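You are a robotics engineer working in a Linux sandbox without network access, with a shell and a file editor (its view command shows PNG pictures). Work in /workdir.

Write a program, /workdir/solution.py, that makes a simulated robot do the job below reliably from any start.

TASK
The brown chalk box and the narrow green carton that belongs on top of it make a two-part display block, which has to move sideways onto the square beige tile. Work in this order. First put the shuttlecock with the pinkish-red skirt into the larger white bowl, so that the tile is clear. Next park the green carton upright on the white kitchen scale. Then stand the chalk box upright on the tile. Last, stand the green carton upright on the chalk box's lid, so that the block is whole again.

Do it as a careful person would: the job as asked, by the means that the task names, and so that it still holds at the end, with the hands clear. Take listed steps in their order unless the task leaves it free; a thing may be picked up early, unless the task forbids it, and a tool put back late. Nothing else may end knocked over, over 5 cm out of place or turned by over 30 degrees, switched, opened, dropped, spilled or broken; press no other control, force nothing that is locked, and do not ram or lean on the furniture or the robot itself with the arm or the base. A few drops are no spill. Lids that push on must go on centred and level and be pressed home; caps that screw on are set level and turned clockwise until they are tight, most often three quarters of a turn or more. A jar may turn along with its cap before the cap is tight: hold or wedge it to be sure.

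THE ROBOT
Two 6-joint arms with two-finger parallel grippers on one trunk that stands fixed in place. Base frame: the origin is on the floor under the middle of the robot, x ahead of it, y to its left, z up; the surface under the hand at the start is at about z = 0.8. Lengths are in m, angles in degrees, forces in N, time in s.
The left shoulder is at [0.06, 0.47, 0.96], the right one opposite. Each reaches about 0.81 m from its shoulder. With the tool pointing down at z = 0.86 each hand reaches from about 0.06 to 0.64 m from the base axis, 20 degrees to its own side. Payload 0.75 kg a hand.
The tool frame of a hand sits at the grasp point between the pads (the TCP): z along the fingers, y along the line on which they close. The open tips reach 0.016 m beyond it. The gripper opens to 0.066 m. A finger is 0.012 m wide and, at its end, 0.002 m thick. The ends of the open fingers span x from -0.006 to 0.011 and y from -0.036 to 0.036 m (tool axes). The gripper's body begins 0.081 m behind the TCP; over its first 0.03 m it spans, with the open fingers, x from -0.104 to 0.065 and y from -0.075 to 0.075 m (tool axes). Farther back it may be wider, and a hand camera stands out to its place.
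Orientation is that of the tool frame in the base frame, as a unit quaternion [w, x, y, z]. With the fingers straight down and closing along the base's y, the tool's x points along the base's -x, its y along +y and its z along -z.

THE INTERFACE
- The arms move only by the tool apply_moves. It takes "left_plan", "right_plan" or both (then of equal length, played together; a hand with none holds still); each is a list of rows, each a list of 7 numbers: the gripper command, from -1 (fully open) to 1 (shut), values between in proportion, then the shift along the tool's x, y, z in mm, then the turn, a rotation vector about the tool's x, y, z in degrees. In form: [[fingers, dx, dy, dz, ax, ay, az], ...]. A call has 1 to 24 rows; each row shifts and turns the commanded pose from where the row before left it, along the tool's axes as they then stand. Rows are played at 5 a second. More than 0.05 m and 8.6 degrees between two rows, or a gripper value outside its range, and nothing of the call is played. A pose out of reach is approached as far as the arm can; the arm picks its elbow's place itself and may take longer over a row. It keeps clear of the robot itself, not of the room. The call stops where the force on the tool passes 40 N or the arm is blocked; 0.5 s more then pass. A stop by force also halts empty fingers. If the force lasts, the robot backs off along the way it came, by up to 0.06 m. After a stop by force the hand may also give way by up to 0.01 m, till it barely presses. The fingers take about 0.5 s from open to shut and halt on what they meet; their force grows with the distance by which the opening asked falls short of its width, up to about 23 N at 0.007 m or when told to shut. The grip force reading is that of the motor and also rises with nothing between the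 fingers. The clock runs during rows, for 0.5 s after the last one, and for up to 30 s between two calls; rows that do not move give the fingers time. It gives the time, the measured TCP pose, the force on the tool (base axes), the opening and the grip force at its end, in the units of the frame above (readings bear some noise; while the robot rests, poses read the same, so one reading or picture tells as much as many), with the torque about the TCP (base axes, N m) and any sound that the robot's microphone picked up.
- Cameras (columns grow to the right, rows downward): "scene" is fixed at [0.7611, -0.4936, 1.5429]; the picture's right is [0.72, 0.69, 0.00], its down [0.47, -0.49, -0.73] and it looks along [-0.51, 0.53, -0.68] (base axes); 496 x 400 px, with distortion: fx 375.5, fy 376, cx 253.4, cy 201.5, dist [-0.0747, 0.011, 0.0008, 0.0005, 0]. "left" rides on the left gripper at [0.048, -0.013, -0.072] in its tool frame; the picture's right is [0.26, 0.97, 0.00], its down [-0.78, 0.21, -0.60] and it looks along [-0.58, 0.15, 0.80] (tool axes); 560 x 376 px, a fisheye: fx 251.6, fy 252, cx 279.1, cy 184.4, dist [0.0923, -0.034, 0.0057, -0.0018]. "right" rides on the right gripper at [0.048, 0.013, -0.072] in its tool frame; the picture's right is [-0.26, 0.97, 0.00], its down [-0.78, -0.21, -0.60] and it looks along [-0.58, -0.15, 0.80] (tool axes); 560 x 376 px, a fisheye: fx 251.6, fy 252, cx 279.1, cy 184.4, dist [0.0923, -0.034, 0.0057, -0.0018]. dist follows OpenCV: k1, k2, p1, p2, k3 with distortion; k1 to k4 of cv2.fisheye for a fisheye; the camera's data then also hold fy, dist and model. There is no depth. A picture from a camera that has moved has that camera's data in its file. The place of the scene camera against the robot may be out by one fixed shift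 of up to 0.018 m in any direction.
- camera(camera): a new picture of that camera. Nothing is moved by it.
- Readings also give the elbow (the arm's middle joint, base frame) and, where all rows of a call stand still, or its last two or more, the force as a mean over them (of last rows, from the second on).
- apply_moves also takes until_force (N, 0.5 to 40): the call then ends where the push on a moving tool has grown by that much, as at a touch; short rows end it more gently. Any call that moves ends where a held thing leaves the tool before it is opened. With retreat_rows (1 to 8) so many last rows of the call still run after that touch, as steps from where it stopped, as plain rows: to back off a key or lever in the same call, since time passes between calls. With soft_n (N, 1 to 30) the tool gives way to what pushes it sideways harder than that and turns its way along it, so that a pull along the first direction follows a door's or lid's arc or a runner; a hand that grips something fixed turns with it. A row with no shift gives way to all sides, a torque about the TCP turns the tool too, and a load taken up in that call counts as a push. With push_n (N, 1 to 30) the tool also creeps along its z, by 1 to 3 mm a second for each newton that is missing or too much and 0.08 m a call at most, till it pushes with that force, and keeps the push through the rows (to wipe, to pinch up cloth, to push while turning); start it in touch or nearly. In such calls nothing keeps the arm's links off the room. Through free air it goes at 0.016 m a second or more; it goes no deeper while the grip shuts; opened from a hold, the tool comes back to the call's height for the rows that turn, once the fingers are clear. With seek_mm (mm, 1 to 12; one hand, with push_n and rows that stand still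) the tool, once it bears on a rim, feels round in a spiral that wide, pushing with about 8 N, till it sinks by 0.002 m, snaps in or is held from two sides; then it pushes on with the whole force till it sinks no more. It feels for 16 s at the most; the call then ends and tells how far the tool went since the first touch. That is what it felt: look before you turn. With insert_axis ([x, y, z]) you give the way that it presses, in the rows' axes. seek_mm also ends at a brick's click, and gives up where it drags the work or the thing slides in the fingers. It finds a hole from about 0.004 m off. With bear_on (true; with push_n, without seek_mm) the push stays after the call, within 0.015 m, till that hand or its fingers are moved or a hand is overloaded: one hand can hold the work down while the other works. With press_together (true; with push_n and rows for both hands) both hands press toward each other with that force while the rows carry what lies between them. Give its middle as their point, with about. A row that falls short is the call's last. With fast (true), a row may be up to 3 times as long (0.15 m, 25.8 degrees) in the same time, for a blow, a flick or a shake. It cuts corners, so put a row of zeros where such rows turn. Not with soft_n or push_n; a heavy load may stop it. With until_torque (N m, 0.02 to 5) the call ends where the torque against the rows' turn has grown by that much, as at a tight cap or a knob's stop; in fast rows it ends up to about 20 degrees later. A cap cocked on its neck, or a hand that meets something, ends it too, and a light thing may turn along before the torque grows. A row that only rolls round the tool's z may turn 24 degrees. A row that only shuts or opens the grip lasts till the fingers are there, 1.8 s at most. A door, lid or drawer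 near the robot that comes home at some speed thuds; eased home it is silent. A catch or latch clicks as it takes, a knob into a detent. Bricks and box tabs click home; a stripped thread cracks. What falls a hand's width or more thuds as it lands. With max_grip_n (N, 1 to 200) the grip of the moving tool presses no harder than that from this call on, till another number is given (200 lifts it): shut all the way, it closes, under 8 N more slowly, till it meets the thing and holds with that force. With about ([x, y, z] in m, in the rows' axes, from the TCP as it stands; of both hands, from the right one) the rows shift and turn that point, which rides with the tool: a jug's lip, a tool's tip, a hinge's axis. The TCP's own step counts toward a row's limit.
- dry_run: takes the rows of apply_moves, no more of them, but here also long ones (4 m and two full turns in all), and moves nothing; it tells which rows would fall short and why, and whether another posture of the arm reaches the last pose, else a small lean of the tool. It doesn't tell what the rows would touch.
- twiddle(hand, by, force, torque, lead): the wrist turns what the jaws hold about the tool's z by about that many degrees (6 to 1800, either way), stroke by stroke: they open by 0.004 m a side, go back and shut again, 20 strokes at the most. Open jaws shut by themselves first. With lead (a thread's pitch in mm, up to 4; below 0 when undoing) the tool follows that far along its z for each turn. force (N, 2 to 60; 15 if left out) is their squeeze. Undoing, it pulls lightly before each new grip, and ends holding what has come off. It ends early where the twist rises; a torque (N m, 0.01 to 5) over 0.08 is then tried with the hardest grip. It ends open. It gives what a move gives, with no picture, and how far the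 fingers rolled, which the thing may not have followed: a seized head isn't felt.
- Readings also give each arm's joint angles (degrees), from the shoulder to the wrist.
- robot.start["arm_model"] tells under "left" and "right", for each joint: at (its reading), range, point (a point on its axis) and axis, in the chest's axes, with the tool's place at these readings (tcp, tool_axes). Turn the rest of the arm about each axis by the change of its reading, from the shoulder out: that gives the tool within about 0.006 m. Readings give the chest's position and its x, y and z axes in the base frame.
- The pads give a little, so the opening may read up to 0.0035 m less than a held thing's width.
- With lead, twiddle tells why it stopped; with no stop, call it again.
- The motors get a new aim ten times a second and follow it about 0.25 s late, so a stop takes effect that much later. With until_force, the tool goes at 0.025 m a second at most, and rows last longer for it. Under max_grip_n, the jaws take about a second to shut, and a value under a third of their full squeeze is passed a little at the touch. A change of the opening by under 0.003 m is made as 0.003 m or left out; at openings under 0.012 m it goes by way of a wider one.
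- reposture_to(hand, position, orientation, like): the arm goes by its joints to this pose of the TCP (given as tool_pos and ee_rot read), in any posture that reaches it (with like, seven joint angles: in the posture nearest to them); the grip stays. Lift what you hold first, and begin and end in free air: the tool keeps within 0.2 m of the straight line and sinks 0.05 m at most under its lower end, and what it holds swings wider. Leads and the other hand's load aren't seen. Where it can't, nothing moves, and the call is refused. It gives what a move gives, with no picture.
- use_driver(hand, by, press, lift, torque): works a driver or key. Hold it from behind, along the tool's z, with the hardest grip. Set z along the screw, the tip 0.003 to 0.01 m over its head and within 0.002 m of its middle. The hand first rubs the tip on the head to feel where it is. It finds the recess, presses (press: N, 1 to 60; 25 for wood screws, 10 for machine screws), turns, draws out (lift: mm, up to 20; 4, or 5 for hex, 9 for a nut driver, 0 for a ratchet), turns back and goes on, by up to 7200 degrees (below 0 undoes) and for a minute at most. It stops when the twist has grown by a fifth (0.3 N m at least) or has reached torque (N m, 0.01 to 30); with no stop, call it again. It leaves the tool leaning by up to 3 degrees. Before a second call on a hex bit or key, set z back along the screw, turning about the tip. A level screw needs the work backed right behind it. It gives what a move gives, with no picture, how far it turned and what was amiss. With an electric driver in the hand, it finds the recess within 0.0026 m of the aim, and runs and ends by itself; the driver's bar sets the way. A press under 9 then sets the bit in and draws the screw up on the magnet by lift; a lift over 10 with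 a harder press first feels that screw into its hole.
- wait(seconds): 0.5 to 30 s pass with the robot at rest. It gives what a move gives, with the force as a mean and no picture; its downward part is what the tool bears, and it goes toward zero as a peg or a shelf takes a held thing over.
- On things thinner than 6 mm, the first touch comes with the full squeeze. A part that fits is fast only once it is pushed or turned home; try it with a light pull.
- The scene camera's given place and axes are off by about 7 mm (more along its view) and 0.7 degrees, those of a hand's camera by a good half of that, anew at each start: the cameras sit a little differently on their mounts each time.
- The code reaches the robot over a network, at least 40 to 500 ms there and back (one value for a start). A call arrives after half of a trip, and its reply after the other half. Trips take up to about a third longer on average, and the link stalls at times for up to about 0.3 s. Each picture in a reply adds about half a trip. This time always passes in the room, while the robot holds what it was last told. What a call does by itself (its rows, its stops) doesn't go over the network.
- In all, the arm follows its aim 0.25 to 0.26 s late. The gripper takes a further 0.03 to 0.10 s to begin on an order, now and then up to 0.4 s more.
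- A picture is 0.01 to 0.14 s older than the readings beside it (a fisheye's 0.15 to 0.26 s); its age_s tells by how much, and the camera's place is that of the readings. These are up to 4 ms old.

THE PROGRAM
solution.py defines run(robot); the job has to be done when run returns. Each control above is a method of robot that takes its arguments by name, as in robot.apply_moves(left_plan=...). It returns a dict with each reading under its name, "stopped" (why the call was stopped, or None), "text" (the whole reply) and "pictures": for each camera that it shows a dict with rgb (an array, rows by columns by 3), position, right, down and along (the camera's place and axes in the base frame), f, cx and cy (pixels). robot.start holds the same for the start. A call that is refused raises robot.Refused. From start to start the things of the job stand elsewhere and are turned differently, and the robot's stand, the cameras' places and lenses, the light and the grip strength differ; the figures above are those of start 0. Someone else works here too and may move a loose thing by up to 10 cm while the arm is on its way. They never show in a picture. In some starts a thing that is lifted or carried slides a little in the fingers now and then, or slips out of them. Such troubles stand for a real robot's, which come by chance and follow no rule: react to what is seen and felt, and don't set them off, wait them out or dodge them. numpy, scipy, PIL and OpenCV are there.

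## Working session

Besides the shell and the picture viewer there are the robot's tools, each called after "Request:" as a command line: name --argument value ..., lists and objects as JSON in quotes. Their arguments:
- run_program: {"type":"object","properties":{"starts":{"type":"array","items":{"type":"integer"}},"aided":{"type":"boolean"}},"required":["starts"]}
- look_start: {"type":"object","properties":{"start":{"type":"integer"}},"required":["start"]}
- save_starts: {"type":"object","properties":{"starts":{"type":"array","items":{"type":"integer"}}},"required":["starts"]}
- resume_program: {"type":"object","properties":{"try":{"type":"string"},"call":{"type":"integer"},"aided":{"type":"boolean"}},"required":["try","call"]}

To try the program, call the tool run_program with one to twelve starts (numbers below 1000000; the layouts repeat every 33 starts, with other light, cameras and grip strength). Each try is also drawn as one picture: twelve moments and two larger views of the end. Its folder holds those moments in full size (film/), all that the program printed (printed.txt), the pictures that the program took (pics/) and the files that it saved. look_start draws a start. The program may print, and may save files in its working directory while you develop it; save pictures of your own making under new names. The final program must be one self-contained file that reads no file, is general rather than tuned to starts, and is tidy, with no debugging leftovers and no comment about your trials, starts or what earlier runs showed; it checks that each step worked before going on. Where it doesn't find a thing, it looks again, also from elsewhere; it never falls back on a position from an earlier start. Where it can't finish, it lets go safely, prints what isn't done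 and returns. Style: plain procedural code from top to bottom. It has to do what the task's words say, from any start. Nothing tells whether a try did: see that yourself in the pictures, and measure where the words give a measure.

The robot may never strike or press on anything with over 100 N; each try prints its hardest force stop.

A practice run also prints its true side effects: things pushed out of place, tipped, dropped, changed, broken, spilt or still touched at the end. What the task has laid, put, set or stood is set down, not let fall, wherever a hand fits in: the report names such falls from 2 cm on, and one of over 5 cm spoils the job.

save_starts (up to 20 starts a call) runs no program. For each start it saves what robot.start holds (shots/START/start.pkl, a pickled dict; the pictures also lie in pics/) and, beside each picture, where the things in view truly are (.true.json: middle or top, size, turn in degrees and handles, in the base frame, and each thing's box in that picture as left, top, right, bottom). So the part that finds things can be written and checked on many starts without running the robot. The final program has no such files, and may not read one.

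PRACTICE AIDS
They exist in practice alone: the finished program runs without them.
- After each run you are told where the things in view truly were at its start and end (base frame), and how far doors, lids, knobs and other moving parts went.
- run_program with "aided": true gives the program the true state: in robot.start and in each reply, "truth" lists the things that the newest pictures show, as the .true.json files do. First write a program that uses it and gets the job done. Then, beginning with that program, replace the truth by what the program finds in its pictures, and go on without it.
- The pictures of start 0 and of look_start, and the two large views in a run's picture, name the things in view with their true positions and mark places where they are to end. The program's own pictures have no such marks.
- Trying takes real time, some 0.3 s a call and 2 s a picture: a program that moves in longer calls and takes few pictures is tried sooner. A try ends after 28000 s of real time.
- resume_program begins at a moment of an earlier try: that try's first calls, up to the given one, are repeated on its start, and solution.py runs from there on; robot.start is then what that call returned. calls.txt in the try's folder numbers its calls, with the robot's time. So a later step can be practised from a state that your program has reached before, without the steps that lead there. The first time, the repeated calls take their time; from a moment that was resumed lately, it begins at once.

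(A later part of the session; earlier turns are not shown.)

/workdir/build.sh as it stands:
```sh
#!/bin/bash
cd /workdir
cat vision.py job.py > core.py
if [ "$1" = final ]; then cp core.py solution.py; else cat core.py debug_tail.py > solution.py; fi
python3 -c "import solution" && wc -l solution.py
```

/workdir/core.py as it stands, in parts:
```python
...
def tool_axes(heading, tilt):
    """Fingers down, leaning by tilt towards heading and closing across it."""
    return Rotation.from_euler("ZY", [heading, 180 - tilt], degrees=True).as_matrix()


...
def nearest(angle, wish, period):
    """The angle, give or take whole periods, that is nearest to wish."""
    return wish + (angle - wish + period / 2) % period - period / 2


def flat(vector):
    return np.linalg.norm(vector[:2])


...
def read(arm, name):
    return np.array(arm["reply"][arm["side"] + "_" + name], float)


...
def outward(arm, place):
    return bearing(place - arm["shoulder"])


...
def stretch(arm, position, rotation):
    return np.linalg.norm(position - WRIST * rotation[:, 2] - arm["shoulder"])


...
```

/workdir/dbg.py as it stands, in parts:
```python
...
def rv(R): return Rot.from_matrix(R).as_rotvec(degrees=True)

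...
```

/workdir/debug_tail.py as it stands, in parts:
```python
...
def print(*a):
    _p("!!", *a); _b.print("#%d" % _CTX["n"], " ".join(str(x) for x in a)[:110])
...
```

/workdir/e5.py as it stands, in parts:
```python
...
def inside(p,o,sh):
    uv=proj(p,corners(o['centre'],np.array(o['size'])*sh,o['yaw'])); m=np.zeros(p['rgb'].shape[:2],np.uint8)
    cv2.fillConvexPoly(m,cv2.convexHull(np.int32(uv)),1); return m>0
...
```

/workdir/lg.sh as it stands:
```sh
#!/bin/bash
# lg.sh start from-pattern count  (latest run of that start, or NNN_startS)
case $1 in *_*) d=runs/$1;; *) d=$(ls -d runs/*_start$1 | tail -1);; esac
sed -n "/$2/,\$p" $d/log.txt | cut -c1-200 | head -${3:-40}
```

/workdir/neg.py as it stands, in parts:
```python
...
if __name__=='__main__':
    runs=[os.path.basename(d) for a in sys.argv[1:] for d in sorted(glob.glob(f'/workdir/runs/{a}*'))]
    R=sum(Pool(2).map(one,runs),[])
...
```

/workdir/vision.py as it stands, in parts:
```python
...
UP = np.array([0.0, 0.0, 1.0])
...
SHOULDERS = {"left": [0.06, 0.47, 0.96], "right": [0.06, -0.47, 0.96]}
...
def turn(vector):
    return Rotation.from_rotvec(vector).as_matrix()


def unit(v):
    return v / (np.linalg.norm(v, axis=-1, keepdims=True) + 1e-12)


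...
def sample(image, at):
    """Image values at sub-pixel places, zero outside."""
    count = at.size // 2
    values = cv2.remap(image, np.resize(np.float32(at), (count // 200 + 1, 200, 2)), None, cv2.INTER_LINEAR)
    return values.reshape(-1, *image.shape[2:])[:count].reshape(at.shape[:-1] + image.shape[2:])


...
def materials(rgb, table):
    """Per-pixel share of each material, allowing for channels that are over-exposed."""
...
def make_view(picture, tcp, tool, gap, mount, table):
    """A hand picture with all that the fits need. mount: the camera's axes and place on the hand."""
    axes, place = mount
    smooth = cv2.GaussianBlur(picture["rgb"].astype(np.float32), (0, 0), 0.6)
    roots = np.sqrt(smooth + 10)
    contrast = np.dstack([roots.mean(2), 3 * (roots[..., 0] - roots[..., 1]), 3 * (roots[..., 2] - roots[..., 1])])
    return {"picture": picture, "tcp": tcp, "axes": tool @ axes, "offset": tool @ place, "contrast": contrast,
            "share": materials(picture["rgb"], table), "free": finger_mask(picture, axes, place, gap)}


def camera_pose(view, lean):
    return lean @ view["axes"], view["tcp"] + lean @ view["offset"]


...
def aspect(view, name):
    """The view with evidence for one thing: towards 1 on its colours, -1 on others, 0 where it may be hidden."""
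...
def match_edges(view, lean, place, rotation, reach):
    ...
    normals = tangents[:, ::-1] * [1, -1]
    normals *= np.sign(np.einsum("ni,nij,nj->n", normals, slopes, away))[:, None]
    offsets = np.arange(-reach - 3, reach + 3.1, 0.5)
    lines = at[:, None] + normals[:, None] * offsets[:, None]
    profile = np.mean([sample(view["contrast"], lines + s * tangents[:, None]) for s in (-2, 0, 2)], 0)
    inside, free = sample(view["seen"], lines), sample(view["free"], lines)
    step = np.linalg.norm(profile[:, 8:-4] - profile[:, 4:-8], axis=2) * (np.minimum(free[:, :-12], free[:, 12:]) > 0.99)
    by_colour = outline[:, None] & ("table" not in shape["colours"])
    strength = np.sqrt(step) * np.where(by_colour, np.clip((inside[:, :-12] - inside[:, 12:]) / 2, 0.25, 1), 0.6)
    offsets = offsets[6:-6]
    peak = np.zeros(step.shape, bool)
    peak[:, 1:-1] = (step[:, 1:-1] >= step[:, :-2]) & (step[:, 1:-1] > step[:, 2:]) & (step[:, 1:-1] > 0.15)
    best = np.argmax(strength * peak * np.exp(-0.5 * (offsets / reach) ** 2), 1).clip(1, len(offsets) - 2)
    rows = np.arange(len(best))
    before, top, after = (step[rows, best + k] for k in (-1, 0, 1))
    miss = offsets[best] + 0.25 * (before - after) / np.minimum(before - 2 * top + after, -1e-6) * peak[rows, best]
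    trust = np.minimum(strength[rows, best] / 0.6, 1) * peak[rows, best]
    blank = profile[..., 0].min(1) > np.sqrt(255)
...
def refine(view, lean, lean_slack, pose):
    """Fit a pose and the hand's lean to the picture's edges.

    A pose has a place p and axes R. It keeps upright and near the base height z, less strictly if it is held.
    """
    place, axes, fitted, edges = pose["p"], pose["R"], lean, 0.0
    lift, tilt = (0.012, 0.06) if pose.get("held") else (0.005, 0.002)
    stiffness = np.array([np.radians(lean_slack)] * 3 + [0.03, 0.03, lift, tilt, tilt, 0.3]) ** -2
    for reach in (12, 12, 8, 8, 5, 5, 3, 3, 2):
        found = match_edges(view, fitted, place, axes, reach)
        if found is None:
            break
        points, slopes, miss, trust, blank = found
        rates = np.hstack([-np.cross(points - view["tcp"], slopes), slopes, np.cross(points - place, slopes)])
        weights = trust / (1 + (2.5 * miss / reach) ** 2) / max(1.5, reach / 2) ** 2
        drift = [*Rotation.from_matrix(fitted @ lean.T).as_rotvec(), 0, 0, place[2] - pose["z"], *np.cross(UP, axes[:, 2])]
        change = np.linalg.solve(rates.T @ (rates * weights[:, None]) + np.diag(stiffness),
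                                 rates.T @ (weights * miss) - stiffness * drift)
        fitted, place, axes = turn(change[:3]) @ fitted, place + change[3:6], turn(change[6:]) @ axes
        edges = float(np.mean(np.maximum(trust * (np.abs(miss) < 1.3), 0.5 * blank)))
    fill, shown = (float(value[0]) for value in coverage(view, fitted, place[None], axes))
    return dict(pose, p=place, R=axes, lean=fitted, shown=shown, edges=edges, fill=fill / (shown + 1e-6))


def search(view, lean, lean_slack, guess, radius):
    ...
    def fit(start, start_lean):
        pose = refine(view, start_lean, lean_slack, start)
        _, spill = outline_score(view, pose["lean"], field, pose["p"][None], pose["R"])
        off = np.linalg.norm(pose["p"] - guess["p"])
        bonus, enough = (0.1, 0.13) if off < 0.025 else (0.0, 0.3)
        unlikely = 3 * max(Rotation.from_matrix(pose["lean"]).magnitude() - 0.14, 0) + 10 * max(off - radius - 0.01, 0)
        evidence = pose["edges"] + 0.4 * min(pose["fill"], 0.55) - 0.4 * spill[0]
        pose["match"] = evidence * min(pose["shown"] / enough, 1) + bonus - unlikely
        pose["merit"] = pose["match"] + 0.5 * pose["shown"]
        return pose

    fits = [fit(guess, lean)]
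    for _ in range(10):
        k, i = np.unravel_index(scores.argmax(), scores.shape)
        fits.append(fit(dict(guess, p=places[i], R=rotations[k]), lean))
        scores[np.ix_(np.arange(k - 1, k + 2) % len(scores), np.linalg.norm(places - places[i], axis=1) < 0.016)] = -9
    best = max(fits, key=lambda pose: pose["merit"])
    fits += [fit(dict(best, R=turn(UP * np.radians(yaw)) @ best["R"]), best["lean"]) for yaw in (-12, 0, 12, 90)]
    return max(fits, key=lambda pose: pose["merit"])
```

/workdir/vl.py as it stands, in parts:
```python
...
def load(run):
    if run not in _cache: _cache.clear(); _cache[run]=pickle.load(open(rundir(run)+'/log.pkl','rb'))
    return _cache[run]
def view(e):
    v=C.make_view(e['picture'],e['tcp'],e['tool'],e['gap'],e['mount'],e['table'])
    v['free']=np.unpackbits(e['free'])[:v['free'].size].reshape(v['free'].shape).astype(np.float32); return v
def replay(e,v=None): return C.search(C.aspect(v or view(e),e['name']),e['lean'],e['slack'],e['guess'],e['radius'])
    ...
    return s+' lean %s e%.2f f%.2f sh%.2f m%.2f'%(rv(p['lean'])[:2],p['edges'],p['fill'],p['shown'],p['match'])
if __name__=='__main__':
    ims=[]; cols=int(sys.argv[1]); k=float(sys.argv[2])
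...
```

```bash
cd /workdir && python3 - <<'EOF'
s=open('vision.py').read()
s=s.replace('''    strength = np.sqrt(step) * np.where(by_colour, np.clip((inside[:, :-12] - inside[:, 12:]) / 2, 0.25, 1), 0.6)
''','''    floor = 0.25 + 0.3 * sample(view["glare"], lines[:, :-12])
    strength = np.sqrt(step) * np.where(by_colour, np.clip((inside[:, :-12] - inside[:, 12:]) / 2, floor, 1), 0.6)
''')
s=s.replace('''"share": materials(picture["rgb"], table), "free"''','''"glare": np.float32(smooth[..., 1] > 250), "share": materials(picture["rgb"], table), "free"''')
open('vision.py','w').write(s)
EOF
./build.sh; RE=1 ONLY=carton python3 st.py 009_start12 009_start14 2>&1 | sed 's/np.float64//g' | cut -c1-150 | head -60
```

```text
922 solution.py
carton 37 true m [0.49, 0.8, 1.11] false [(1.04), (0.94), (0.68), (0.6), (0.6), (0.58)] least 0.7
     009_start12:56 r0.12 l carton err [-12  21  19] 8 lean [ 0.8 -6.8] e0.64 f0.18 sh1.00 m0.72
     009_start14:35 r0.24 l carton err [-39  10 106] -38 lean [-1.1  0.8] e0.53 f-0.06 sh1.00 m0.49
     009_start14:38 r0.24 l carton err [-42 -13 103] 30 lean [ 1.2 -1.7] e0.63 f0.02 sh1.00 m0.64
     009_start12:62 r0.24 l carton err [-126   62  100] 69 lean [ 5.  -3.2] e0.70 f-0.04 sh1.00 m0.68
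     009_start12:64 r0.12 l carton err [ 12  44 -17] -83 lean [ 2.3 -8.1] e0.93 f0.43 sh1.00 m1.04
     009_start14:44 r0.24 l carton err [ 52  32 -12] 89 lean [ 3.1 -3.5] e0.89 f0.14 sh1.00 m0.94
carton* 2 true m [1.23, 1.23, 1.26] false [] least 0.7
```

```bash
cd /workdir && python3 - <<'EOF'
s=open('vision.py').read()
s=s.replace('''    place, axes, fitted, edges = pose["p"], pose["R"], lean, 0.0
''','''    place, axes, fitted, edges, strain = pose["p"], pose["R"], lean, 0.0, 0.0
''')
s=s.replace('''        edges = float(np.mean(np.maximum(trust * (np.abs(miss) < 1.3), 0.5 * blank)))
''','''        edges = float(np.mean(np.maximum(trust * (np.abs(miss) < 1.3), 0.5 * blank)))
        strain = float(stiffness @ np.square(drift))
''')
s=s.replace('''shown=shown, edges=edges, fill=fill / (shown + 1e-6))''','''shown=shown, edges=edges, strain=strain, fill=fill / (shown + 1e-6))''')
s=s.replace('''        pose["merit"] = pose["match"] + 0.5 * pose["shown"]
''','''        pose["merit"] = pose["match"] + 0.5 * pose["shown"] - min(0.02 * pose["strain"], 0.3)
''')
open('vision.py','w').write(s)
EOF
./build.sh; (RE=1 python3 st.py 007 008 009) 2>&1 | sed 's/np.float64//g' | cut -c1-150 | head -70
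```

```text
923 solution.py
bowl 69 true m [1.2, 1.22, 1.29] false [(0.27), (0.24)] least 0.85
box 199 true m [0.64, 0.96, 1.19] false [(1.02), (0.98), (0.93), (0.82), (0.36)] least 0.7
     007_start1:19 r0.12 l    box err [ 5 11 -1] 2 lean [-0.2 -3.8] e0.73 f0.11 sh0.76 m0.78
     007_start1:23 r0.12 l    box err [19  4 -2] 2 lean [-0.6 -3. ] e0.67 f0.06 sh0.68 m0.79
     007_start3:21 r0.12 l    box err [-20   5 -10] 2 lean [1.  1.4] e0.56 f0.26 sh0.84 m0.76
     008_start5:8 r0.24 l    box err [-6 -8 -1] 8 lean [ 2.8 -2.6] e0.55 f0.54 sh1.00 m0.76
     009_start11:8 r0.24 l    box err [14 -2 -2] -8 lean [-1.9 -2.2] e0.53 f0.44 sh1.00 m0.70
     009_start12:35 r0.12 l    box err [ 0 -4  4] -58 lean [ 4.5 -4. ] e0.51 f0.47 sh0.96 m0.64
     009_start14:8 r0.24 l    box err [ 11 -11   2] -24 lean [0.1 1.1] e0.50 f0.36 sh1.00 m0.73
     007_start3:23 r0.24 l    box err [-36 -36  14] -1 lean [-5.8  0.4] e0.80 f0.95 sh0.64 m1.02
     007_start3:26 r0.24 l    box err [ -2 -45  -1] -3 lean [-0.7 -1.1] e0.76 f0.79 sh0.58 m0.98
     007_start3:27 r0.24 l    box err [ -2 -66   8] -3 lean [-3.6 -0.9] e0.71 f0.77 sh0.60 m0.93
     009_start12:34 r0.12 l    box err [ -26 -125   -6] 90 lean [ 3.8 -6.2] e0.70 f0.86 sh1.00 m0.82
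box* 41 true m [0.1, 0.1, 1.08] false [] least 0.7
     008_start5:21 r0.06 r    box err [-4  3 11] 2 lean [4.  3.4] e0.00 f0.00 sh0.00 m0.10
     008_start5:23 r0.06 r    box err [-2  1  8] 2 lean [4.1 2.9] e0.00 f0.00 sh0.00 m0.10
     008_start7:21 r0.06 r    box err [-5 -4  3] -1 lean [-0.3 -3.2] e0.00 f0.00 sh0.00 m0.10
     008_start7:23 r0.06 r    box err [-4 -5  2] -1 lean [-0.3 -2.3] e0.00 f0.00 sh0.00 m0.10
     008_start7:25 r0.06 r    box err [-4 -5  8] -2 lean [-0.3 -2.6] e0.00 f0.00 sh0.00 m0.10
     008_start7:27 r0.06 r    box err [-4 -5 10] -1 lean [-0.2 -2.6] e0.00 f0.00 sh0.00 m0.10
carton 204 true m [0.48, 1.01, 1.24] false [(1.04), (0.62), (0.6), (0.58), (0.57), (0.54)] least 0.7
     009_start12:56 r0.12 l carton err [-12  21  18] 10 lean [ 0.7 -6.5] e0.62 f0.18 sh1.00 m0.69
     009_start14:35 r0.24 l carton err [-39  10 106] -38 lean [-1.1  0.8] e0.53 f-0.06 sh1.00 m0.48
     009_start14:36 r0.24 l carton err [-13   5  -9] -0 lean [0.8 3.9] e0.79 f0.03 sh1.00 m0.80
     009_start14:38 r0.24 l carton err [-37 -10 104] 30 lean [ 1.7 -2.6] e0.61 f0.02 sh1.00 m0.62
     009_start12:62 r0.24 l carton err [-119   55  111] -59 lean [ 5.  -6.7] e0.61 f0.06 sh1.00 m0.62
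     009_start12:64 r0.12 l carton err [ 12  44 -17] -83 lean [ 2.3 -8.1] e0.93 f0.43 sh1.00 m1.04
carton* 26 true m [0.99, 1.14, 1.25] false [] least 0.7
scale 67 true m [0.64, 1.08, 1.21] false [(0.49)] least 0.7
     009_start12:13 r0.12 l  scale err [  2 -28   3] 6 lean [ 3.  -4.4] e0.44 f0.26 sh0.18 m0.64
shuttlecock 50 true m [1.03, 1.04, 1.07] false [] least 0.75
tile 61 true m [0.91, 1.16, 1.26] false [(0.65), (0.58)] least 0.97
     008_start6:17 r0.24 r   tile err [ 4  9 -3] -1 lean [0.9 0.6] e0.75 f0.96 sh1.00 m0.97
     009_start10:26 r0.12 r   tile err [-14  12   1] 3 lean [0.3 1.6] e0.59 f0.92 sh0.56 m0.91
     009_start10:30 r0.12 r   tile err [-13  12   1] 3 lean [0.1 1.5] e0.66 f0.92 sh0.50 m0.98
     009_start10:32 r0.12 r   tile err [-14  14  -1] 3 lean [0.1 1.5] e0.70 f0.88 sh0.38 m1.02
```

```bash
cd /workdir && RE=1 python3 vl.py 3 0.8 11:8 14:8 12:34,35,64,13
```

```text
11 8 l    box err [14 -2 -2] -8 lean [-1.9 -2.2] e0.53 f0.44 sh1.00 m0.70
14 8 l    box err [ 11 -11   2] -24 lean [0.1 1.1] e0.50 f0.36 sh1.00 m0.73
12 34 l    box err [ -26 -125   -6] 90 lean [ 3.8 -6.2] e0.70 f0.86 sh1.00 m0.82
12 35 l    box err [ 0 -4  4] -58 lean [ 4.5 -4. ] e0.51 f0.47 sh0.96 m0.64
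12 64 l carton err [ 12  44 -17] -83 lean [ 2.3 -8.1] e0.93 f0.43 sh1.00 m1.04
12 13 l  scale err [  2 -28   3] 6 lean [ 3.  -4.4] e0.44 f0.26 sh0.18 m0.64
```

View /workdir/v/a.png

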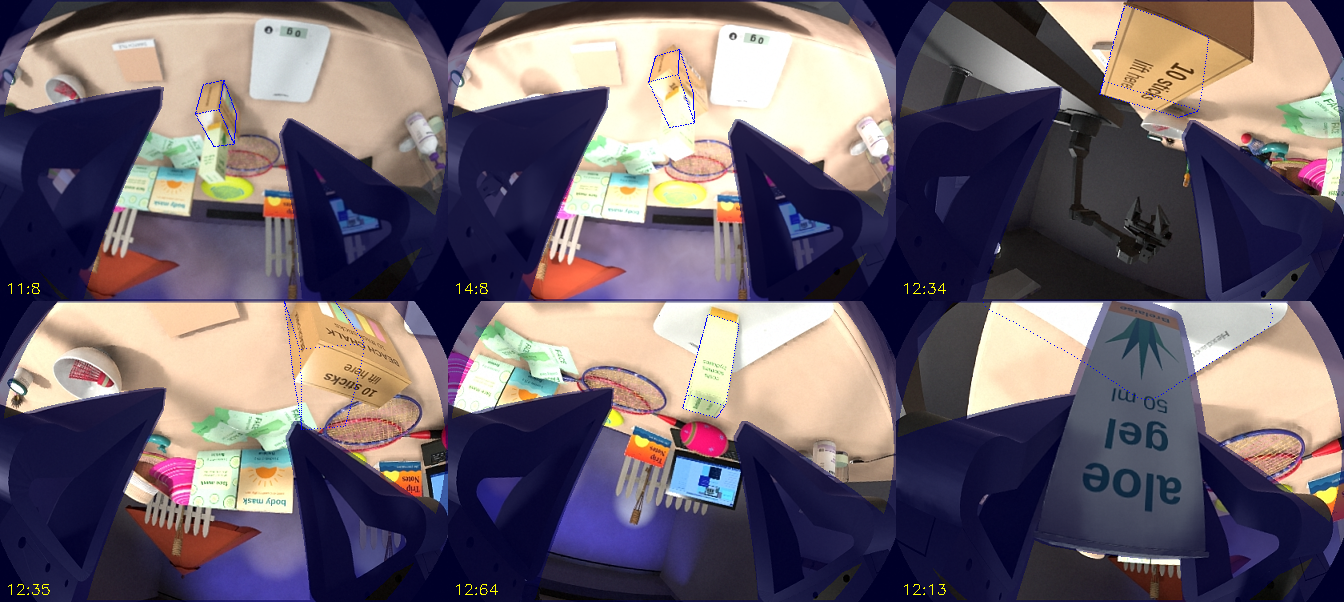

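```bash
cd /workdir && ./lg.sh 009_start12 "FIND 20 " 100 | cut -c1-150
```

```text
FIND 20 r r0.12 lean [-1.2 -0.8] tile [406 -26 798] -1/0 e0.99 f0.84 sh1.00 m1.21 err [6 4 -2] -1 
 mv l #69 [153 -161 -16] -> [539 269 1018] F [-30 5 -9] g66.0 J [44 37 104 -101] 
FIND 21 l r0.12 lean [ 5.4 -3.5] box [499 168 813] 61/0 e0.97 f0.90 sh0.98 m1.18 err [2 6 13] 1 
 mv l #71 [-41 -101 -17] -> [500 168 994] F [18 -6 5] g66.0 J [51 38 95 -96] 
FIND 22 l r0.12 lean [ 3.9 -5. ] box [498 158 807] 61/0 e0.88 f0.83 sh0.58 m1.20 err [1 -4 7] 1 
 mv l #73 [-1 -11 -22] -> [496 158 980] F [-21 10 -3] g66.0 J [51 38 94 -95] 
FIND 23 l r0.12 lean [ 3.6 -5.3] box [499 158 808] 61/0 e0.83 f0.81 sh0.49 m1.15 err [2 -4 8] 1 
 mv l #75 [3 0 -27] -> [500 156 957] F [5 -2 6] g66.0 J [52 38 92 -96] 
FIND 24 l r0.12 lean [ 4.  -5.7] box [499 157 809] 61/0 e0.80 f0.72 sh0.59 m1.09 err [2 -5 9] 1 
 mv l #77 [-1 2 -2] -> [499 157 952] F [15 -5 8] g66.0 J [53 38 91 -97] 
FIND 25 l r0.12 lean [ 3.7 -5.7] box [500 158 811] 62/0 e0.81 f0.67 sh0.61 m1.11 err [3 -4 11] 2 
 mv l #79 [1 1 -5] -> [500 157 952] F [21 -8 15] g66.0 J [54 39 91 -97] 
 mv l #80 [-5 3 52] -> [495 162 973] F [-2 0 -8] g66.0 J [50 38 96 -93] 
 mv l #81 [0 0 30] -> [497 163 1005] F [-5 1 -8] g66.0 J [43 38 101 -89] 
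 mv l #82 [3 -5 -6] -> [499 159 1023] F [6 -1 6] g66.0 J [48 55 99 -94] 
FIND 26 l r0.12 lean [ 5.  -5.8] box [505 162 811] 60/0 e0.90 f0.86 sh0.16 m1.14 err [8 0 11] -0 
 mv l #84 [7 3 -47] -> [505 162 977] F [5 -2 6] g66.0 J [50 55 98 -101] 
FIND 27 l r0.12 lean [ 5.  -5.6] box [503 152 813] 60/0 e0.73 f0.75 sh0.43 m0.99 err [6 -10 13] 0 
 mv l #86 [-2 -10 -19] -> [505 153 957] F [8 -1 7] g66.0 J [52 55 95 -103] 
FIND 28 l r0.12 lean [ 5.7 -6. ] box [502 142 813] 60/0 e0.65 f0.79 sh0.55 m0.86 err [5 -20 13] -0 
 mv l #88 [-3 -11 -2] -> [499 143 957] F [-23 8 4] g66.0 J [52 57 95 -103] 
FIND 29 l r0.12 lean [ 5.7 -6. ] box [503 140 814] 59/0 e0.72 f0.57 sh0.52 m0.94 err [6 -22 14] -1 
 mv l #90 [4 -3 -2] -> [504 138 957] F [-25 10 2] g66.0 J [49 57 95 -102] 
FIND 30 l r0.12 lean [ 5.4 -5.5] box [499 136 813] 60/0 e0.69 f0.86 sh0.49 m0.94 err [2 -26 13] -0 
 mv l #92 [-5 -2 -2] -> [501 133 956] F [25 -7 13] g66.0 J [51 57 94 -102] 
FIND 31 l r0.12 lean [ 5.5 -5.7] box [499 132 811] 59/0 e0.71 f0.55 sh0.52 m0.94 err [2 -30 11] -1 
 mv l #94 [-2 -2 -9] -> [499 131 956] F [24 -7 18] g66.0 J [52 58 93 -102] 
 mv l #95 [-3 2 48] -> [494 136 964] F [-2 0 -8] g66.0 J [51 56 96 -99] 
 mv l #96 [0 0 40] -> [495 136 1004] F [-2 1 -8] g66.0 J [45 57 100 -93] 
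 mv l #97 [1 -2 -5] -> [496 136 1008] F [-11 3 -6] g66.0 J [44 57 100 -93] 
FIND 32 l r0.12 lean [ 5.  -5.7] box [501 140 796] 60/0 e0.86 f0.90 sh0.15 m1.11 err [4 -22 -4] -0 
 mv l #99 [5 4 -47] -> [499 139 980] F [-1 1 4] g66.0 J [49 56 96 -99] 
FIND 33 l r0.12 lean [ 5.1 -6. ] box [498 128 800] 60/0 e0.75 f0.83 sh0.33 m0.99 err [1 -34 0] 0 
 mv l #101 [17 82 33] -> [518 220 986] F [-3 0 -8] g66.0 J [48 55 105 -101] 
FIND 34 l r0.12 lean [ 2.3 -5.2] box [469 33 800] 150/0 e0.65 f0.85 sh1.00 m0.87 err [-28 -129 0] 90 
 mv l #103 [-126 -141 27] -> [390 83 1035] F [-11 15 -8] g66.0 J [81 -6 61 24] 
FIND 35 l r0.12 lean [ 3.9 -4.8] box [499 156 804] -179/0 e0.49 f0.47 sh0.96 m0.68 err [2 -6 4] -59 REJECTED
!! stand box on tile: the box is not where it was
 mv l #105 [0 0 0] -> [390 83 1036] F [-10 14 -6] g66.0 J [81 -6 61 24] 
 mv l #106 [0 0 77] -> [390 83 1111] F [-13 15 -12] g66.0 J [65 -6 76 23] 
 mv l #107 [-97 113 0] -> [296 191 1105] F [10 -11 6] g66.0 J [100 -6 70 25] 
 mv l #108 [-56 -91 65] -> [237 105 1176] F [-7 16 -16] g66.0 J [61 -5 102 41] 
FIND 36 l r0.24 lean [-0.9 -7.2] box [494 185 794] 62/0 e0.83 f0.54 sh0.94 m1.00 err [-3 23 -6] 2 
FIND 37 l r0.24 lean [-0.7 -7.7] box [496 185 797] 62/0 e0.84 f0.54 sh0.94 m0.98 err [-1 23 -3] 2 
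 mv l #110 [280 168 -169] -> [516 270 1008] F [-29 6 -8] g66.0 J [46 30 107 -97] 
FIND 38 l r0.12 lean [ 5.2 -3.2] box [499 166 810] 62/0 e0.79 f0.85 sh1.00 m1.11 err [2 4 10] 2 
 mv l #112 [-18 -103 -10] -> [500 168 999] F [-2 1 3] g66.0 J [50 34 94 -93] 
FIND 39 l r0.12 lean [ 2.9 -3.6] box [495 156 806] 62/0 e0.90 f0.88 sh0.62 m1.22 err [-2 -6 6] 2 
 mv l #114 [-6 -12 -28] -> [495 155 976] F [5 -2 8] g66.0 J [52 32 91 -93] 
FIND 40 l r0.12 lean [ 2.6 -3.9] box [496 157 806] 63/0 e0.82 f0.87 sh0.57 m1.14 err [-1 -5 6] 3 
 mv l #116 [0 2 -25] -> [495 155 948] F [7 -4 5] g66.0 J [56 32 88 -95] 
FIND 41 l r0.12 lean [ 3.6 -4.9] box [498 157 807] 62/0 e0.84 f0.81 sh0.68 m1.16 err [1 -5 7] 2 
 mv l #118 [4 2 0] -> [498 159 945] F [-26 10 -4] g66.0 J [56 33 89 -95] 
FIND 42 l r0.12 lean [ 3.7 -5.7] box [499 157 809] 62/0 e0.80 f0.77 sh0.70 m1.09 err [2 -5 9] 2 
 mv l #120 [2 -2 4] -> [498 158 949] F [-27 12 -5] g66.0 J [53 33 90 -95] 
FIND 43 l r0.12 lean [ 3.6 -5.9] box [500 157 808] 62/0 e0.83 f0.77 sh0.71 m1.12 err [2 -5 8] 1 
 mv l #122 [2 -1 1] -> [501 157 950] F [-28 13 -5] g66.0 J [51 33 92 -94] 
FIND 44 l r0.12 lean [ 3.3 -6.6] box [504 167 814] 62/0 e0.95 f0.80 sh0.63 m1.21 err [5 6 14] 1 
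 mv l #124 [-6 17 52] -> [495 172 979] F [-2 -1 -10] g66.0 J [47 34 99 -91] 
FIND 45 l r0.12 lean [ 3.5 -5.1] box [501 168 814] 62/0 e0.92 f0.91 sh0.67 m1.24 err [3 7 14] 1 
 mv l #126 [6 -3 0] -> [500 169 986] F [-9 4 -7] g66.0 J [45 34 99 -91] 
FIND 46 l r0.12 lean [ 3.6 -5.2] box [499 157 806] 62/0 e0.92 f0.84 sh0.64 m1.24 err [1 -4 6] 1 
 mv l #128 [-1 -13 -36] -> [501 157 970] F [3 -1 6] g66.0 J [49 34 94 -93] 
FIND 47 l r0.12 lean [ 4.  -5.8] box [500 162 808] 62/0 e0.81 f0.78 sh0.62 m1.10 err [2 1 8] 1 
 mv l #130 [-1 5 -2] -> [500 160 965] F [8 -5 5] g66.0 J [50 34 93 -94] 
FIND 48 l r0.12 lean [ 3.9 -5.6] box [500 161 809] 62/0 e0.83 f0.82 sh0.65 m1.12 err [2 0 9] 1 
 mv l #132 [0 1 -20] -> [499 163 946] F [9 -4 6] g66.0 J [54 34 90 -96] 
 mv l #133 [1 -2 -8] -> [501 162 941] F [-4 1 4] g66.0 J [54 34 90 -96] 
 mv l #134 [0 -1 -10] -> [502 161 932] F [5 -2 7] g66.0 J [55 34 88 -97] 
 mv l #135 [-1 0 -30] -> [502 161 902] F [6 -2 6] g66.0 J [58 34 85 -100] 
   TEXT heard: thud
 mv l #136 [0 0 0] -> [501 161 901] F [1 1 6] g58.2 J [58 34 85 -100] 
 mv l #137 [0 0 52] -> [499 162 924] F [-11 4 -12] g58.2 J [53 34 91 -96]  {box [496 161 881] -118/3}
 mv l #138 [0 0 29] -> [500 162 947] F [-4 1 -13] g58.2 J [49 34 95 -93]  {box [496 161 904] -118/4}
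 mv l #139 [-52 37 165] -> [456 195 1113] F [1 -2 -14] g58.2 J [36 38 116 -80]  {box [454 189 1071] -115/4}
 mv l #140 [-100 69 0] -> [353 266 1131] F [20 -6 4] g58.2 J [79 35 107 -92]  {box [353 267 1089] -116/3}
 mv r #141 [-2 18 -14] -> [454 -243 1059] F [19 4 6] g66.0 J [75 32 88 -85] 
FIND 49 r r0.12 lean [-1.1 -1.3] tile [408 -26 799] 89/0 e0.99 f0.72 sh1.00 m1.31 err [8 4 -1] -1 
 mv l #143 [-8 -202 -168] -> [338 70 967] F [-9 13 -6] g58.2 J [99 10 44 -6]  {box [328 59 940] -58/3}
FIND 50 r r0.06 lean [-1.1 -1.3] box [342 62 881] 117/4 e0.91 f0.87 sh1.00 m1.23 err [14 3 4] -5 
FIND 51 r r0.12 lean [-1.1 -1.2] tile [408 -25 798] 89/0 e1.00 f0.87 sh1.00 m1.32 err [8 5 -2] -1 
 mv l #145 [65 -86 -31] -> [400 -18 935] F [-15 19 -7] g58.0 J [70 9 50 -4]  {box [390 -30 902] -58/5}
FIND 52 r r0.03 lean [-1.  -1.2] box [406 -27 844] 113/5 e0.76 f0.84 sh1.00 m1.08 err [16 3 6] -9 
FIND 53 r r0.12 lean [-1.1 -1.2] tile [408 -26 799] 178/0 e0.85 f0.91 sh0.42 m1.17 err [8 4 -1] -2 
 mv l #147 [2 1 -25] -> [405 -19 916] F [2 -3 3] g58.0 J [72 10 47 -5]  {box [394 -31 884] -59/6}
 mv l #148 [0 0 -4] -> [405 -19 912] F [1 -2 1] g58.0 J [72 10 47 -5]  {box [394 -32 880] -59/5}
 mv l #149 [0 0 -4] -> [406 -20 908] F [3 -5 3] g58.0 J [72 10 46 -6]  {box [394 -32 876] -59/5}
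 mv l #150 [0 0 -4] -> [406 -20 908] F [3 -4 4] g58.0 J [72 10 45 -6] 
 mv l #151 [0 0 -4] -> [407 -21 907] F [2 -3 6] g58.0 J [73 10 45 -6] 
 mv l #152 [0 0 -4] -> [407 -21 904] F [4 -5 5] g58.1 J [73 10 44 -6] 
 mv l #153 [0 0 -4] -> [407 -22 902] F [2 -3 7] g58.0 J [73 10 43 -6]  {box [394 -33 870] -59/0}
 mv l #154 [0 0 -4] -> [408 -22 902] F [2 -4 11] g58.0 J [73 10 43 -6] 
 mv l #155 [0 0 3] -> [408 -22 902] F [-7 9 6] g58.0 J [73 10 43 -6] 
 mv l #156 [0 0 0] -> [407 -20 895] F [-10 15 0] g66.0 J [73 10 44 -6] 
 mv l #157 [-39 92 0] -> [367 71 880] F [13 -15 -3] g66.0 J [102 16 32 -15]  {box [395 -29 870] -63/0}
 mv l #158 [0 0 232] -> [368 70 1115] F [-5 6 -9] g66.0 J [69 9 73 -4] 
 mv l #159 [-89 115 0] -> [282 182 1119] F [9 -12 8] g66.0 J [100 10 69 -7] 
FIND 54 r r0.12 lean [-1.2 -0.9] box [402 -25 812] 115/0 e0.90 f0.83 sh1.00 m1.22 err [7 4 0] -2 
 mv r #161 [33 15 11] -> [482 -229 1081] F [-22 -7 -11] g66.0 J [54 32 101 -89] 
FIND 55 r r0.12 lean [-1.9 -0.2] box [398 -30 813] 116/0 e1.00 f0.97 sh1.00 m1.32 err [3 -1 1] -1 
```

```bash
cd /workdir && cat > ex2.py <<'EOF'
from vl import *
for run,idx in [('009_start12',[21,22,23,24,25,27,28,29,38,39,40,41,45,46,47,48,9,10,11,64,65,66])]:
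    L=load(run)
    for i in idx:
        e=L[i]; v=C.aspect(view(e),e['name']); p=e['pose']; s=''
        for k in range(4):
            q=C.refine(v,e['lean'],e['slack'],p); s+=' | z %.0f e%.2f l%s'%((q['p'][2]-e['pose']['z'])*1e3,q['edges'],rv(q['lean'])[:2]); p=dict(q,z=q['p'][2])
        print(i,e['name'],'tilt %.0f'%np.degrees(np.arccos(-e['tool'][2,2])),s)
EOF
python3 ex2.py
```

```text
21 box tilt 37  | z 13 e0.97 l[ 5.4 -3.5] | z 13 e0.96 l[ 5.3 -3.4] | z 13 e0.96 l[ 5.3 -3.4] | z 13 e0.96 l[ 5.3 -3.4]
22 box tilt 39  | z 7 e0.88 l[ 4.2 -4.6] | z 7 e0.88 l[ 4.1 -4.6] | z 7 e0.88 l[ 4.1 -4.7] | z 7 e0.88 l[ 4.1 -4.7]
23 box tilt 38  | z 8 e0.82 l[ 3.7 -5.2] | z 10 e0.83 l[ 3.9 -5.3] | z 10 e0.83 l[ 3.9 -5.3] | z 10 e0.83 l[ 3.9 -5.3]
24 box tilt 38  | z 9 e0.80 l[ 4.  -5.7] | z 9 e0.81 l[ 4.  -5.8] | z 9 e0.81 l[ 4.  -5.8] | z 9 e0.81 l[ 4.  -5.8]
25 box tilt 39  | z 12 e0.80 l[ 3.9 -5.8] | z 15 e0.98 l[ 3.9 -5.9] | z 15 e0.98 l[ 3.9 -5.9] | z 15 e0.98 l[ 3.9 -5.9]
27 box tilt 57  | z 15 e0.76 l[ 5.9 -6.4] | z 17 e0.85 l[ 4.9 -5.6] | z 21 e1.00 l[ 4.7 -5.4] | z 21 e1.00 l[ 4.6 -5.4]
28 box tilt 57  | z 13 e0.63 l[ 5.6 -6. ] | z 13 e0.63 l[ 5.6 -6. ] | z 13 e0.63 l[ 5.5 -6. ] | z 13 e0.64 l[ 5.6 -5.9]
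29 box tilt 58  | z 14 e0.71 l[ 5.6 -5.8] | z 14 e0.72 l[ 5.4 -5.8] | z 15 e0.68 l[ 5.7 -6.1] | z 15 e0.69 l[ 5.7 -6.1]
38 box tilt 31  | z -8 e0.30 l[-0.6 -5.5] | z -17 e0.43 l[ 2.9 -4.9] | z -25 e0.46 l[ 0.7 -4.5] | z -29 e0.48 l[ 2.3 -4.7]
39 box tilt 34  | z 4 e0.90 l[ 4.  -4.6] | z 4 e0.90 l[ 3.9 -4.6] | z 4 e0.90 l[ 3.9 -4.6] | z 4 e0.90 l[ 3.9 -4.6]
40 box tilt 33  | z 6 e0.82 l[ 2.6 -3.9] | z 6 e0.79 l[ 2.5 -3.9] | z 7 e0.83 l[ 3.3 -4.5] | z 13 e0.87 l[ 3.2 -4.4]
41 box tilt 32  | z 7 e0.84 l[ 3.6 -4.9] | z 7 e0.84 l[ 3.6 -5. ] | z 7 e0.84 l[ 3.6 -5. ] | z 7 e0.84 l[ 3.6 -5. ]
45 box tilt 35  | z 14 e0.92 l[ 3.5 -5.3] | z 14 e0.92 l[ 3.4 -5.5] | z 14 e0.92 l[ 3.4 -5.5] | z 14 e0.92 l[ 3.4 -5.5]
46 box tilt 34  | z 6 e0.92 l[ 3.6 -5.2] | z 6 e0.92 l[ 3.5 -5.2] | z 6 e0.92 l[ 3.5 -5.2] | z 6 e0.92 l[ 3.5 -5.2]
47 box tilt 34  | z 8 e0.80 l[ 3.8 -5.5] | z 13 e0.86 l[ 3.3 -5.1] | z 13 e0.86 l[ 3.3 -5.1] | z 13 e0.86 l[ 3.3 -5.1]
48 box tilt 34  | z 13 e0.88 l[ 3.6 -5.5] | z 13 e0.88 l[ 3.7 -5.5] | z 13 e0.88 l[ 3.7 -5.5] | z 13 e0.88 l[ 3.7 -5.5]
9 carton tilt 16  | z -12 e0.73 l[ 2.1 -8.3] | z -18 e0.78 l[ 2. -8.] | z -19 e0.75 l[ 1.9 -8.1] | z -20 e0.75 l[ 2.  -7.9]
10 carton tilt 20  | z -3 e0.99 l[ 3.2 -7. ] | z -3 e0.99 l[ 3.2 -7. ] | z -3 e0.99 l[ 3.2 -7. ] | z -3 e0.99 l[ 3.2 -7. ]
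11 carton tilt 20  | z -3 e0.99 l[ 3.3 -6.5] | z -3 e0.99 l[ 3.3 -6.5] | z -3 e0.99 l[ 3.3 -6.5] | z -3 e0.99 l[ 3.3 -6.5]
64 carton tilt 35  | z 5 e0.88 l[ 0.9 -5.3] | z 6 e0.89 l[ 1.2 -5.9] | z 7 e0.90 l[ 1.4 -6.1] | z 7 e0.90 l[ 1.4 -6.1]
65 carton tilt 34  | z 7 e0.94 l[ 2.8 -5.3] | z 8 e0.95 l[ 2.9 -5.3] | z 8 e0.95 l[ 2.9 -5.3] | z 8 e0.95 l[ 2.9 -5.3]
66 carton tilt 34  | z 7 e0.90 l[ 2.8 -4.7] | z 7 e0.91 l[ 2.8 -4.7] | z 7 e0.91 l[ 2.8 -4.7] | z 7 e0.91 l[ 2.8 -4.7]
```

```bash
cd /workdir && python3 - <<'EOF'
s=open('vision.py').read()
s=s.replace('''    fits += [fit(dict(best, R=turn(UP * np.radians(yaw)) @ best["R"]), best["lean"]) for yaw in (-12, 0, 12, 90)]
    return max(fits, key=lambda pose: pose["merit"])''','''    fits += [fit(dict(best, R=turn(UP * np.radians(yaw)) @ best["R"]), best["lean"]) for yaw in (-12, 0, 12, 90)]
    best = max(fits, key=lambda pose: pose["merit"])
    sight = unit(best["p"] + UP * shape["faces"][:, 0, 2].max() - camera_pose(view, best["lean"])[1])
    fits += [fit(dict(best, p=best["p"] + depth * sight), best["lean"]) for depth in (-0.02, -0.01, 0.01, 0.02)]
    return max(fits, key=lambda pose: pose["merit"])''')
open('vision.py','w').write(s)
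EOF
./build.sh; cat > ex3.py <<'EOF'
from vl import *
from multiprocessing import Pool
def one(run):
    out=[]
    for i,e in enumerate(load(run)):
        if e['name']!='box' or e['side']!='left' or e['radius']>.2 or not e['ok']: continue
        p=replay(e); q=e['pose']
        d=(p['p']-q['p'])*1e3; 
        out.append((q['edges'],p['edges'],f"{run}:{i} e {q['edges']:.2f}->{p['edges']:.2f} z {(q['p'][2]-q['z'])*1e3:.0f}->{(p['p'][2]-q['z'])*1e3:.0f} d {d@q['R']}",np.linalg.norm(d)))
    return out
if __name__=='__main__':
    runs=[os.path.basename(d) for a in ['008','009'] for d in sorted(glob.glob(f'/workdir/runs/{a}*'))]
    R=sum(Pool(2).map(one,runs),[])
    print(len(R),np.mean([r[0] for r in R]),np.mean([r[1] for r in R]))
    for r in R:
        if r[3]>3 or r[1]<.85: print(r[2])
EOF
python3 ex3.py
```

```text
926 solution.py
91 0.8941587362073657 0.8980108305014489
008_start3:17 e 0.69->0.69 z -4->-4 d [-0.2 -0.1  0.1]
008_start3:18 e 0.75->0.75 z -1->-1 d [ 0.1 -0.2  0. ]
008_start3:19 e 0.82->0.83 z -1->-1 d [ 0.1 -0.1  0. ]
008_start5:17 e 0.82->0.82 z 6->6 d [-0.  0.  0.]
009_start12:23 e 0.83->0.75 z 8->-0 d [-13.4  -4.3  -8.2]
009_start12:24 e 0.80->0.96 z 9->15 d [12.5  3.6  5.9]
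009_start12:25 e 0.81->0.99 z 11->15 d [11.6  3.4  4.5]
009_start12:26 e 0.90->0.87 z 11->4 d [-9.  -3.1 -6.9]
009_start12:27 e 0.73->1.00 z 13->21 d [21.1  6.9  8.1]
009_start12:28 e 0.65->0.69 z 13->14 d [5.3 0.4 0.3]
009_start12:29 e 0.72->0.72 z 14->14 d [-0. -0. -0.]
009_start12:30 e 0.69->0.66 z 13->10 d [-8.9 -2.8 -2.6]
009_start12:31 e 0.71->0.63 z 11->7 d [-15.1  -5.1  -4. ]
009_start12:32 e 0.86->0.41 z -4->0 d [-112.4  -19.5    4.4]
009_start12:33 e 0.75->0.75 z 0->0 d [ 0.7 -0.1  0. ]
009_start12:34 e 0.65->0.69 z -0->-7 d [-0.2 -4.7 -6.9]
009_start12:38 e 0.79->0.79 z 10->10 d [ 0.  0. -0.]
009_start12:39 e 0.90->0.90 z 6->4 d [ 2.5 -2.1 -1.3]
009_start12:40 e 0.82->0.82 z 6->6 d [-0.1 -0.3  0. ]
009_start12:41 e 0.84->0.92 z 7->12 d [11.6  3.4  5.3]
009_start12:42 e 0.80->0.93 z 9->13 d [11.4  3.6  4.8]
009_start12:43 e 0.83->0.94 z 8->13 d [11.2  3.6  5. ]
009_start12:45 e 0.92->0.84 z 14->8 d [-12.4  -3.4  -6.1]
009_start12:47 e 0.81->0.81 z 8->8 d [-0. -0. -0.]
009_start12:48 e 0.83->0.82 z 9->9 d [-0.5  0.1 -0. ]
009_start18:18 e 0.81->0.80 z -1->-1 d [0.2 0.2 0. ]
009_start18:27 e 0.86->0.88 z -12->-12 d [-14.2   0.1  -0. ]
009_start18:32 e 0.84->0.84 z -12->-12 d [ 0. -0.  0.]
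009_start18:34 e 0.91->0.91 z -11->-11 d [-4.8 -0.1  0.1]
```

```bash
cd /workdir && python3 vl.py 3 1.4 12:24,28,32 >/dev/null; cp v/a.png v/b.png; RE=1 python3 vl.py 3 1.4 12:24,28,32; python3 -c "
import cv2,numpy as np
a=cv2.imread('v/a.png');b=cv2.imread('v/b.png'); w=a.shape[1]//3
f=lambda im: np.hstack([im[:330,i*w+170:i*w+620] for i in range(3)])
cv2.imwrite('v/a.png',np.vstack([f(b),f(a)]))"
```

```text
12 24 l    box err [ 5  8 15] 1 lean [ 3.9 -5.9] e0.96 f0.85 sh0.52 m1.28
12 28 l    box err [  8 -15  14] -2 lean [ 6.3 -6.5] e0.69 f0.72 sh0.60 m0.93
12 32 l    box err [ -36 -129    0] 31 lean [ 5.5 -8.2] e0.41 f0.08 sh0.66 m0.32
```

View /workdir/v/a.png

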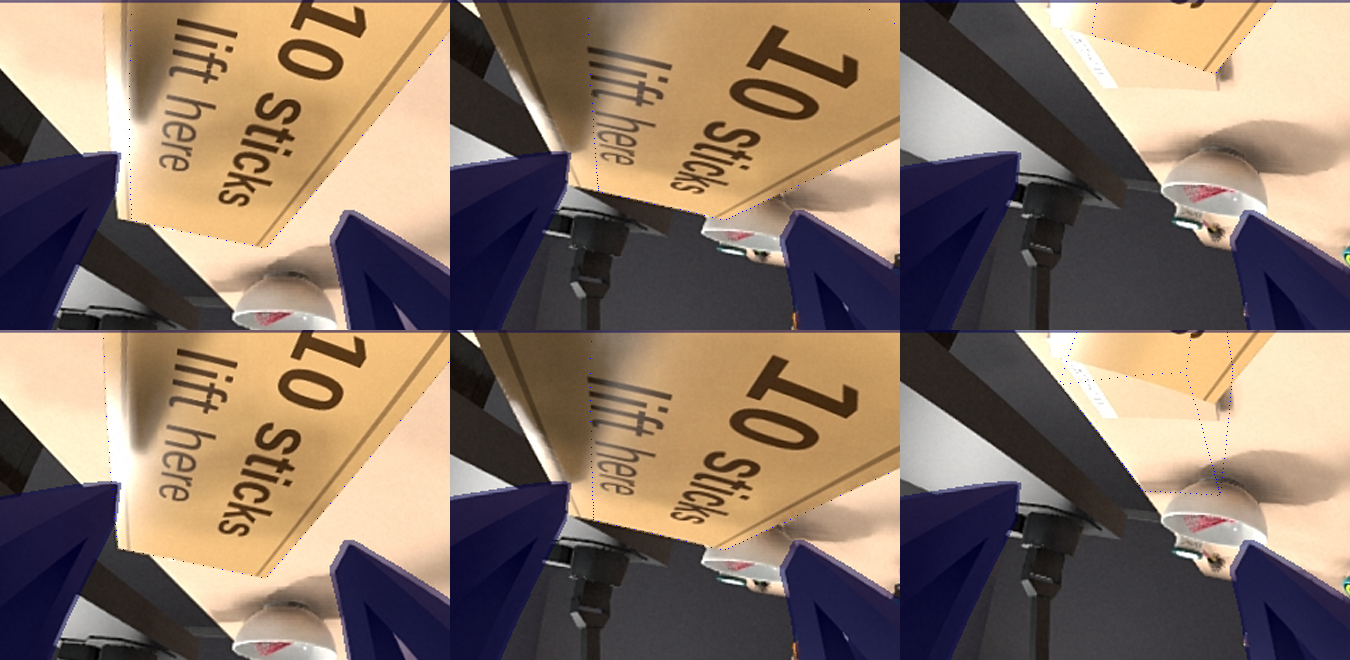

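```bash
cd /workdir && cat > ex4.py <<'EOF'
import json,glob,numpy as np, core as C
arm={'shoulder':np.array(C.SHOULDERS['left'])}
for s in range(20):
    T={}
    for f in glob.glob(f'shots/{s}/**/*.true.json',recursive=True):
        j=json.load(open(f)); j=j if isinstance(j,list) else j.get('things',j)
        for t in j: T[t['name']]=t
    b=T['chalk box']; p=np.array([*b['centre'][:2],.953]); out=C.outward(arm,p); h=C.nearest(b['yaw'],out,180)
    print(s,'box',p[:2],'d %.3f'%C.flat(p-arm['shoulder']),'off %.0f'%(h-out),'stretch',[round(float(C.stretch(arm,p,C.tool_axes(h,t))),3) for t in (22,36,50)],'tile',T['swatch tile']['centre'][:2])
EOF
python3 ex4.py
```

```text
0 box [0.33  0.121] d 0.441 off 87 stretch [0.479, 0.477, 0.476] tile [0.35, -0.08]
1 box [0.424 0.099] d 0.520 off 36 stretch [0.494, 0.457, 0.423] tile [0.35, -0.08]
2 box [0.473 0.232] d 0.477 off 10 stretch [0.441, 0.393, 0.349] tile [0.35, 0.02]
3 box [0.327 0.165] d 0.405 off 37 stretch [0.391, 0.355, 0.321] tile [0.35, -0.03]
4 box [0.361 0.113] d 0.467 off 62 stretch [0.472, 0.452, 0.435] tile [0.35, -0.03]
5 box [0.381 0.195] d 0.423 off 83 stretch [0.456, 0.451, 0.447] tile [0.4, 0.02]
6 box [0.453 0.16 ] d 0.501 off -56 stretch [0.496, 0.471, 0.45] tile [0.35, 0.02]
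7 box [0.406 0.117] d 0.494 off 17 stretch [0.459, 0.413, 0.371] tile [0.35, -0.03]
8 box [0.472 0.223] d 0.480 off -32 stretch [0.455, 0.416, 0.38] tile [0.35, 0.02]
9 box [0.367 0.096] d 0.484 off -17 stretch [0.45, 0.404, 0.362] tile [0.35, -0.08]
10 box [0.445 0.126] d 0.516 off -43 stretch [0.498, 0.465, 0.435] tile [0.35, -0.03]
11 box [0.482 0.19 ] d 0.506 off 59 stretch [0.504, 0.482, 0.462] tile [0.35, -0.03]
12 box [0.497 0.162] d 0.535 off -85 stretch [0.562, 0.559, 0.556] tile [0.4, -0.03]
13 box [0.394 0.158] d 0.457 off -45 stretch [0.445, 0.413, 0.385] tile [0.35, -0.03]
14 box [0.368 0.235] d 0.387 off 78 stretch [0.419, 0.412, 0.405] tile [0.35, 0.02]
15 box [0.374 0.059] d 0.517 off 25 stretch [0.484, 0.441, 0.402] tile [0.35, -0.08]
16 box [0.316 0.103] d 0.447 off 47 stretch [0.438, 0.408, 0.381] tile [0.3, -0.03]
17 box [0.323 0.094] d 0.459 off 55 stretch [0.457, 0.432, 0.41] tile [0.3, -0.03]
18 box [0.36  0.143] d 0.444 off -90 stretch [0.484, 0.484, 0.484] tile [0.3, -0.03]
19 box [0.386 0.136] d 0.467 off 11 stretch [0.432, 0.384, 0.34] tile [0.3, -0.03]
```

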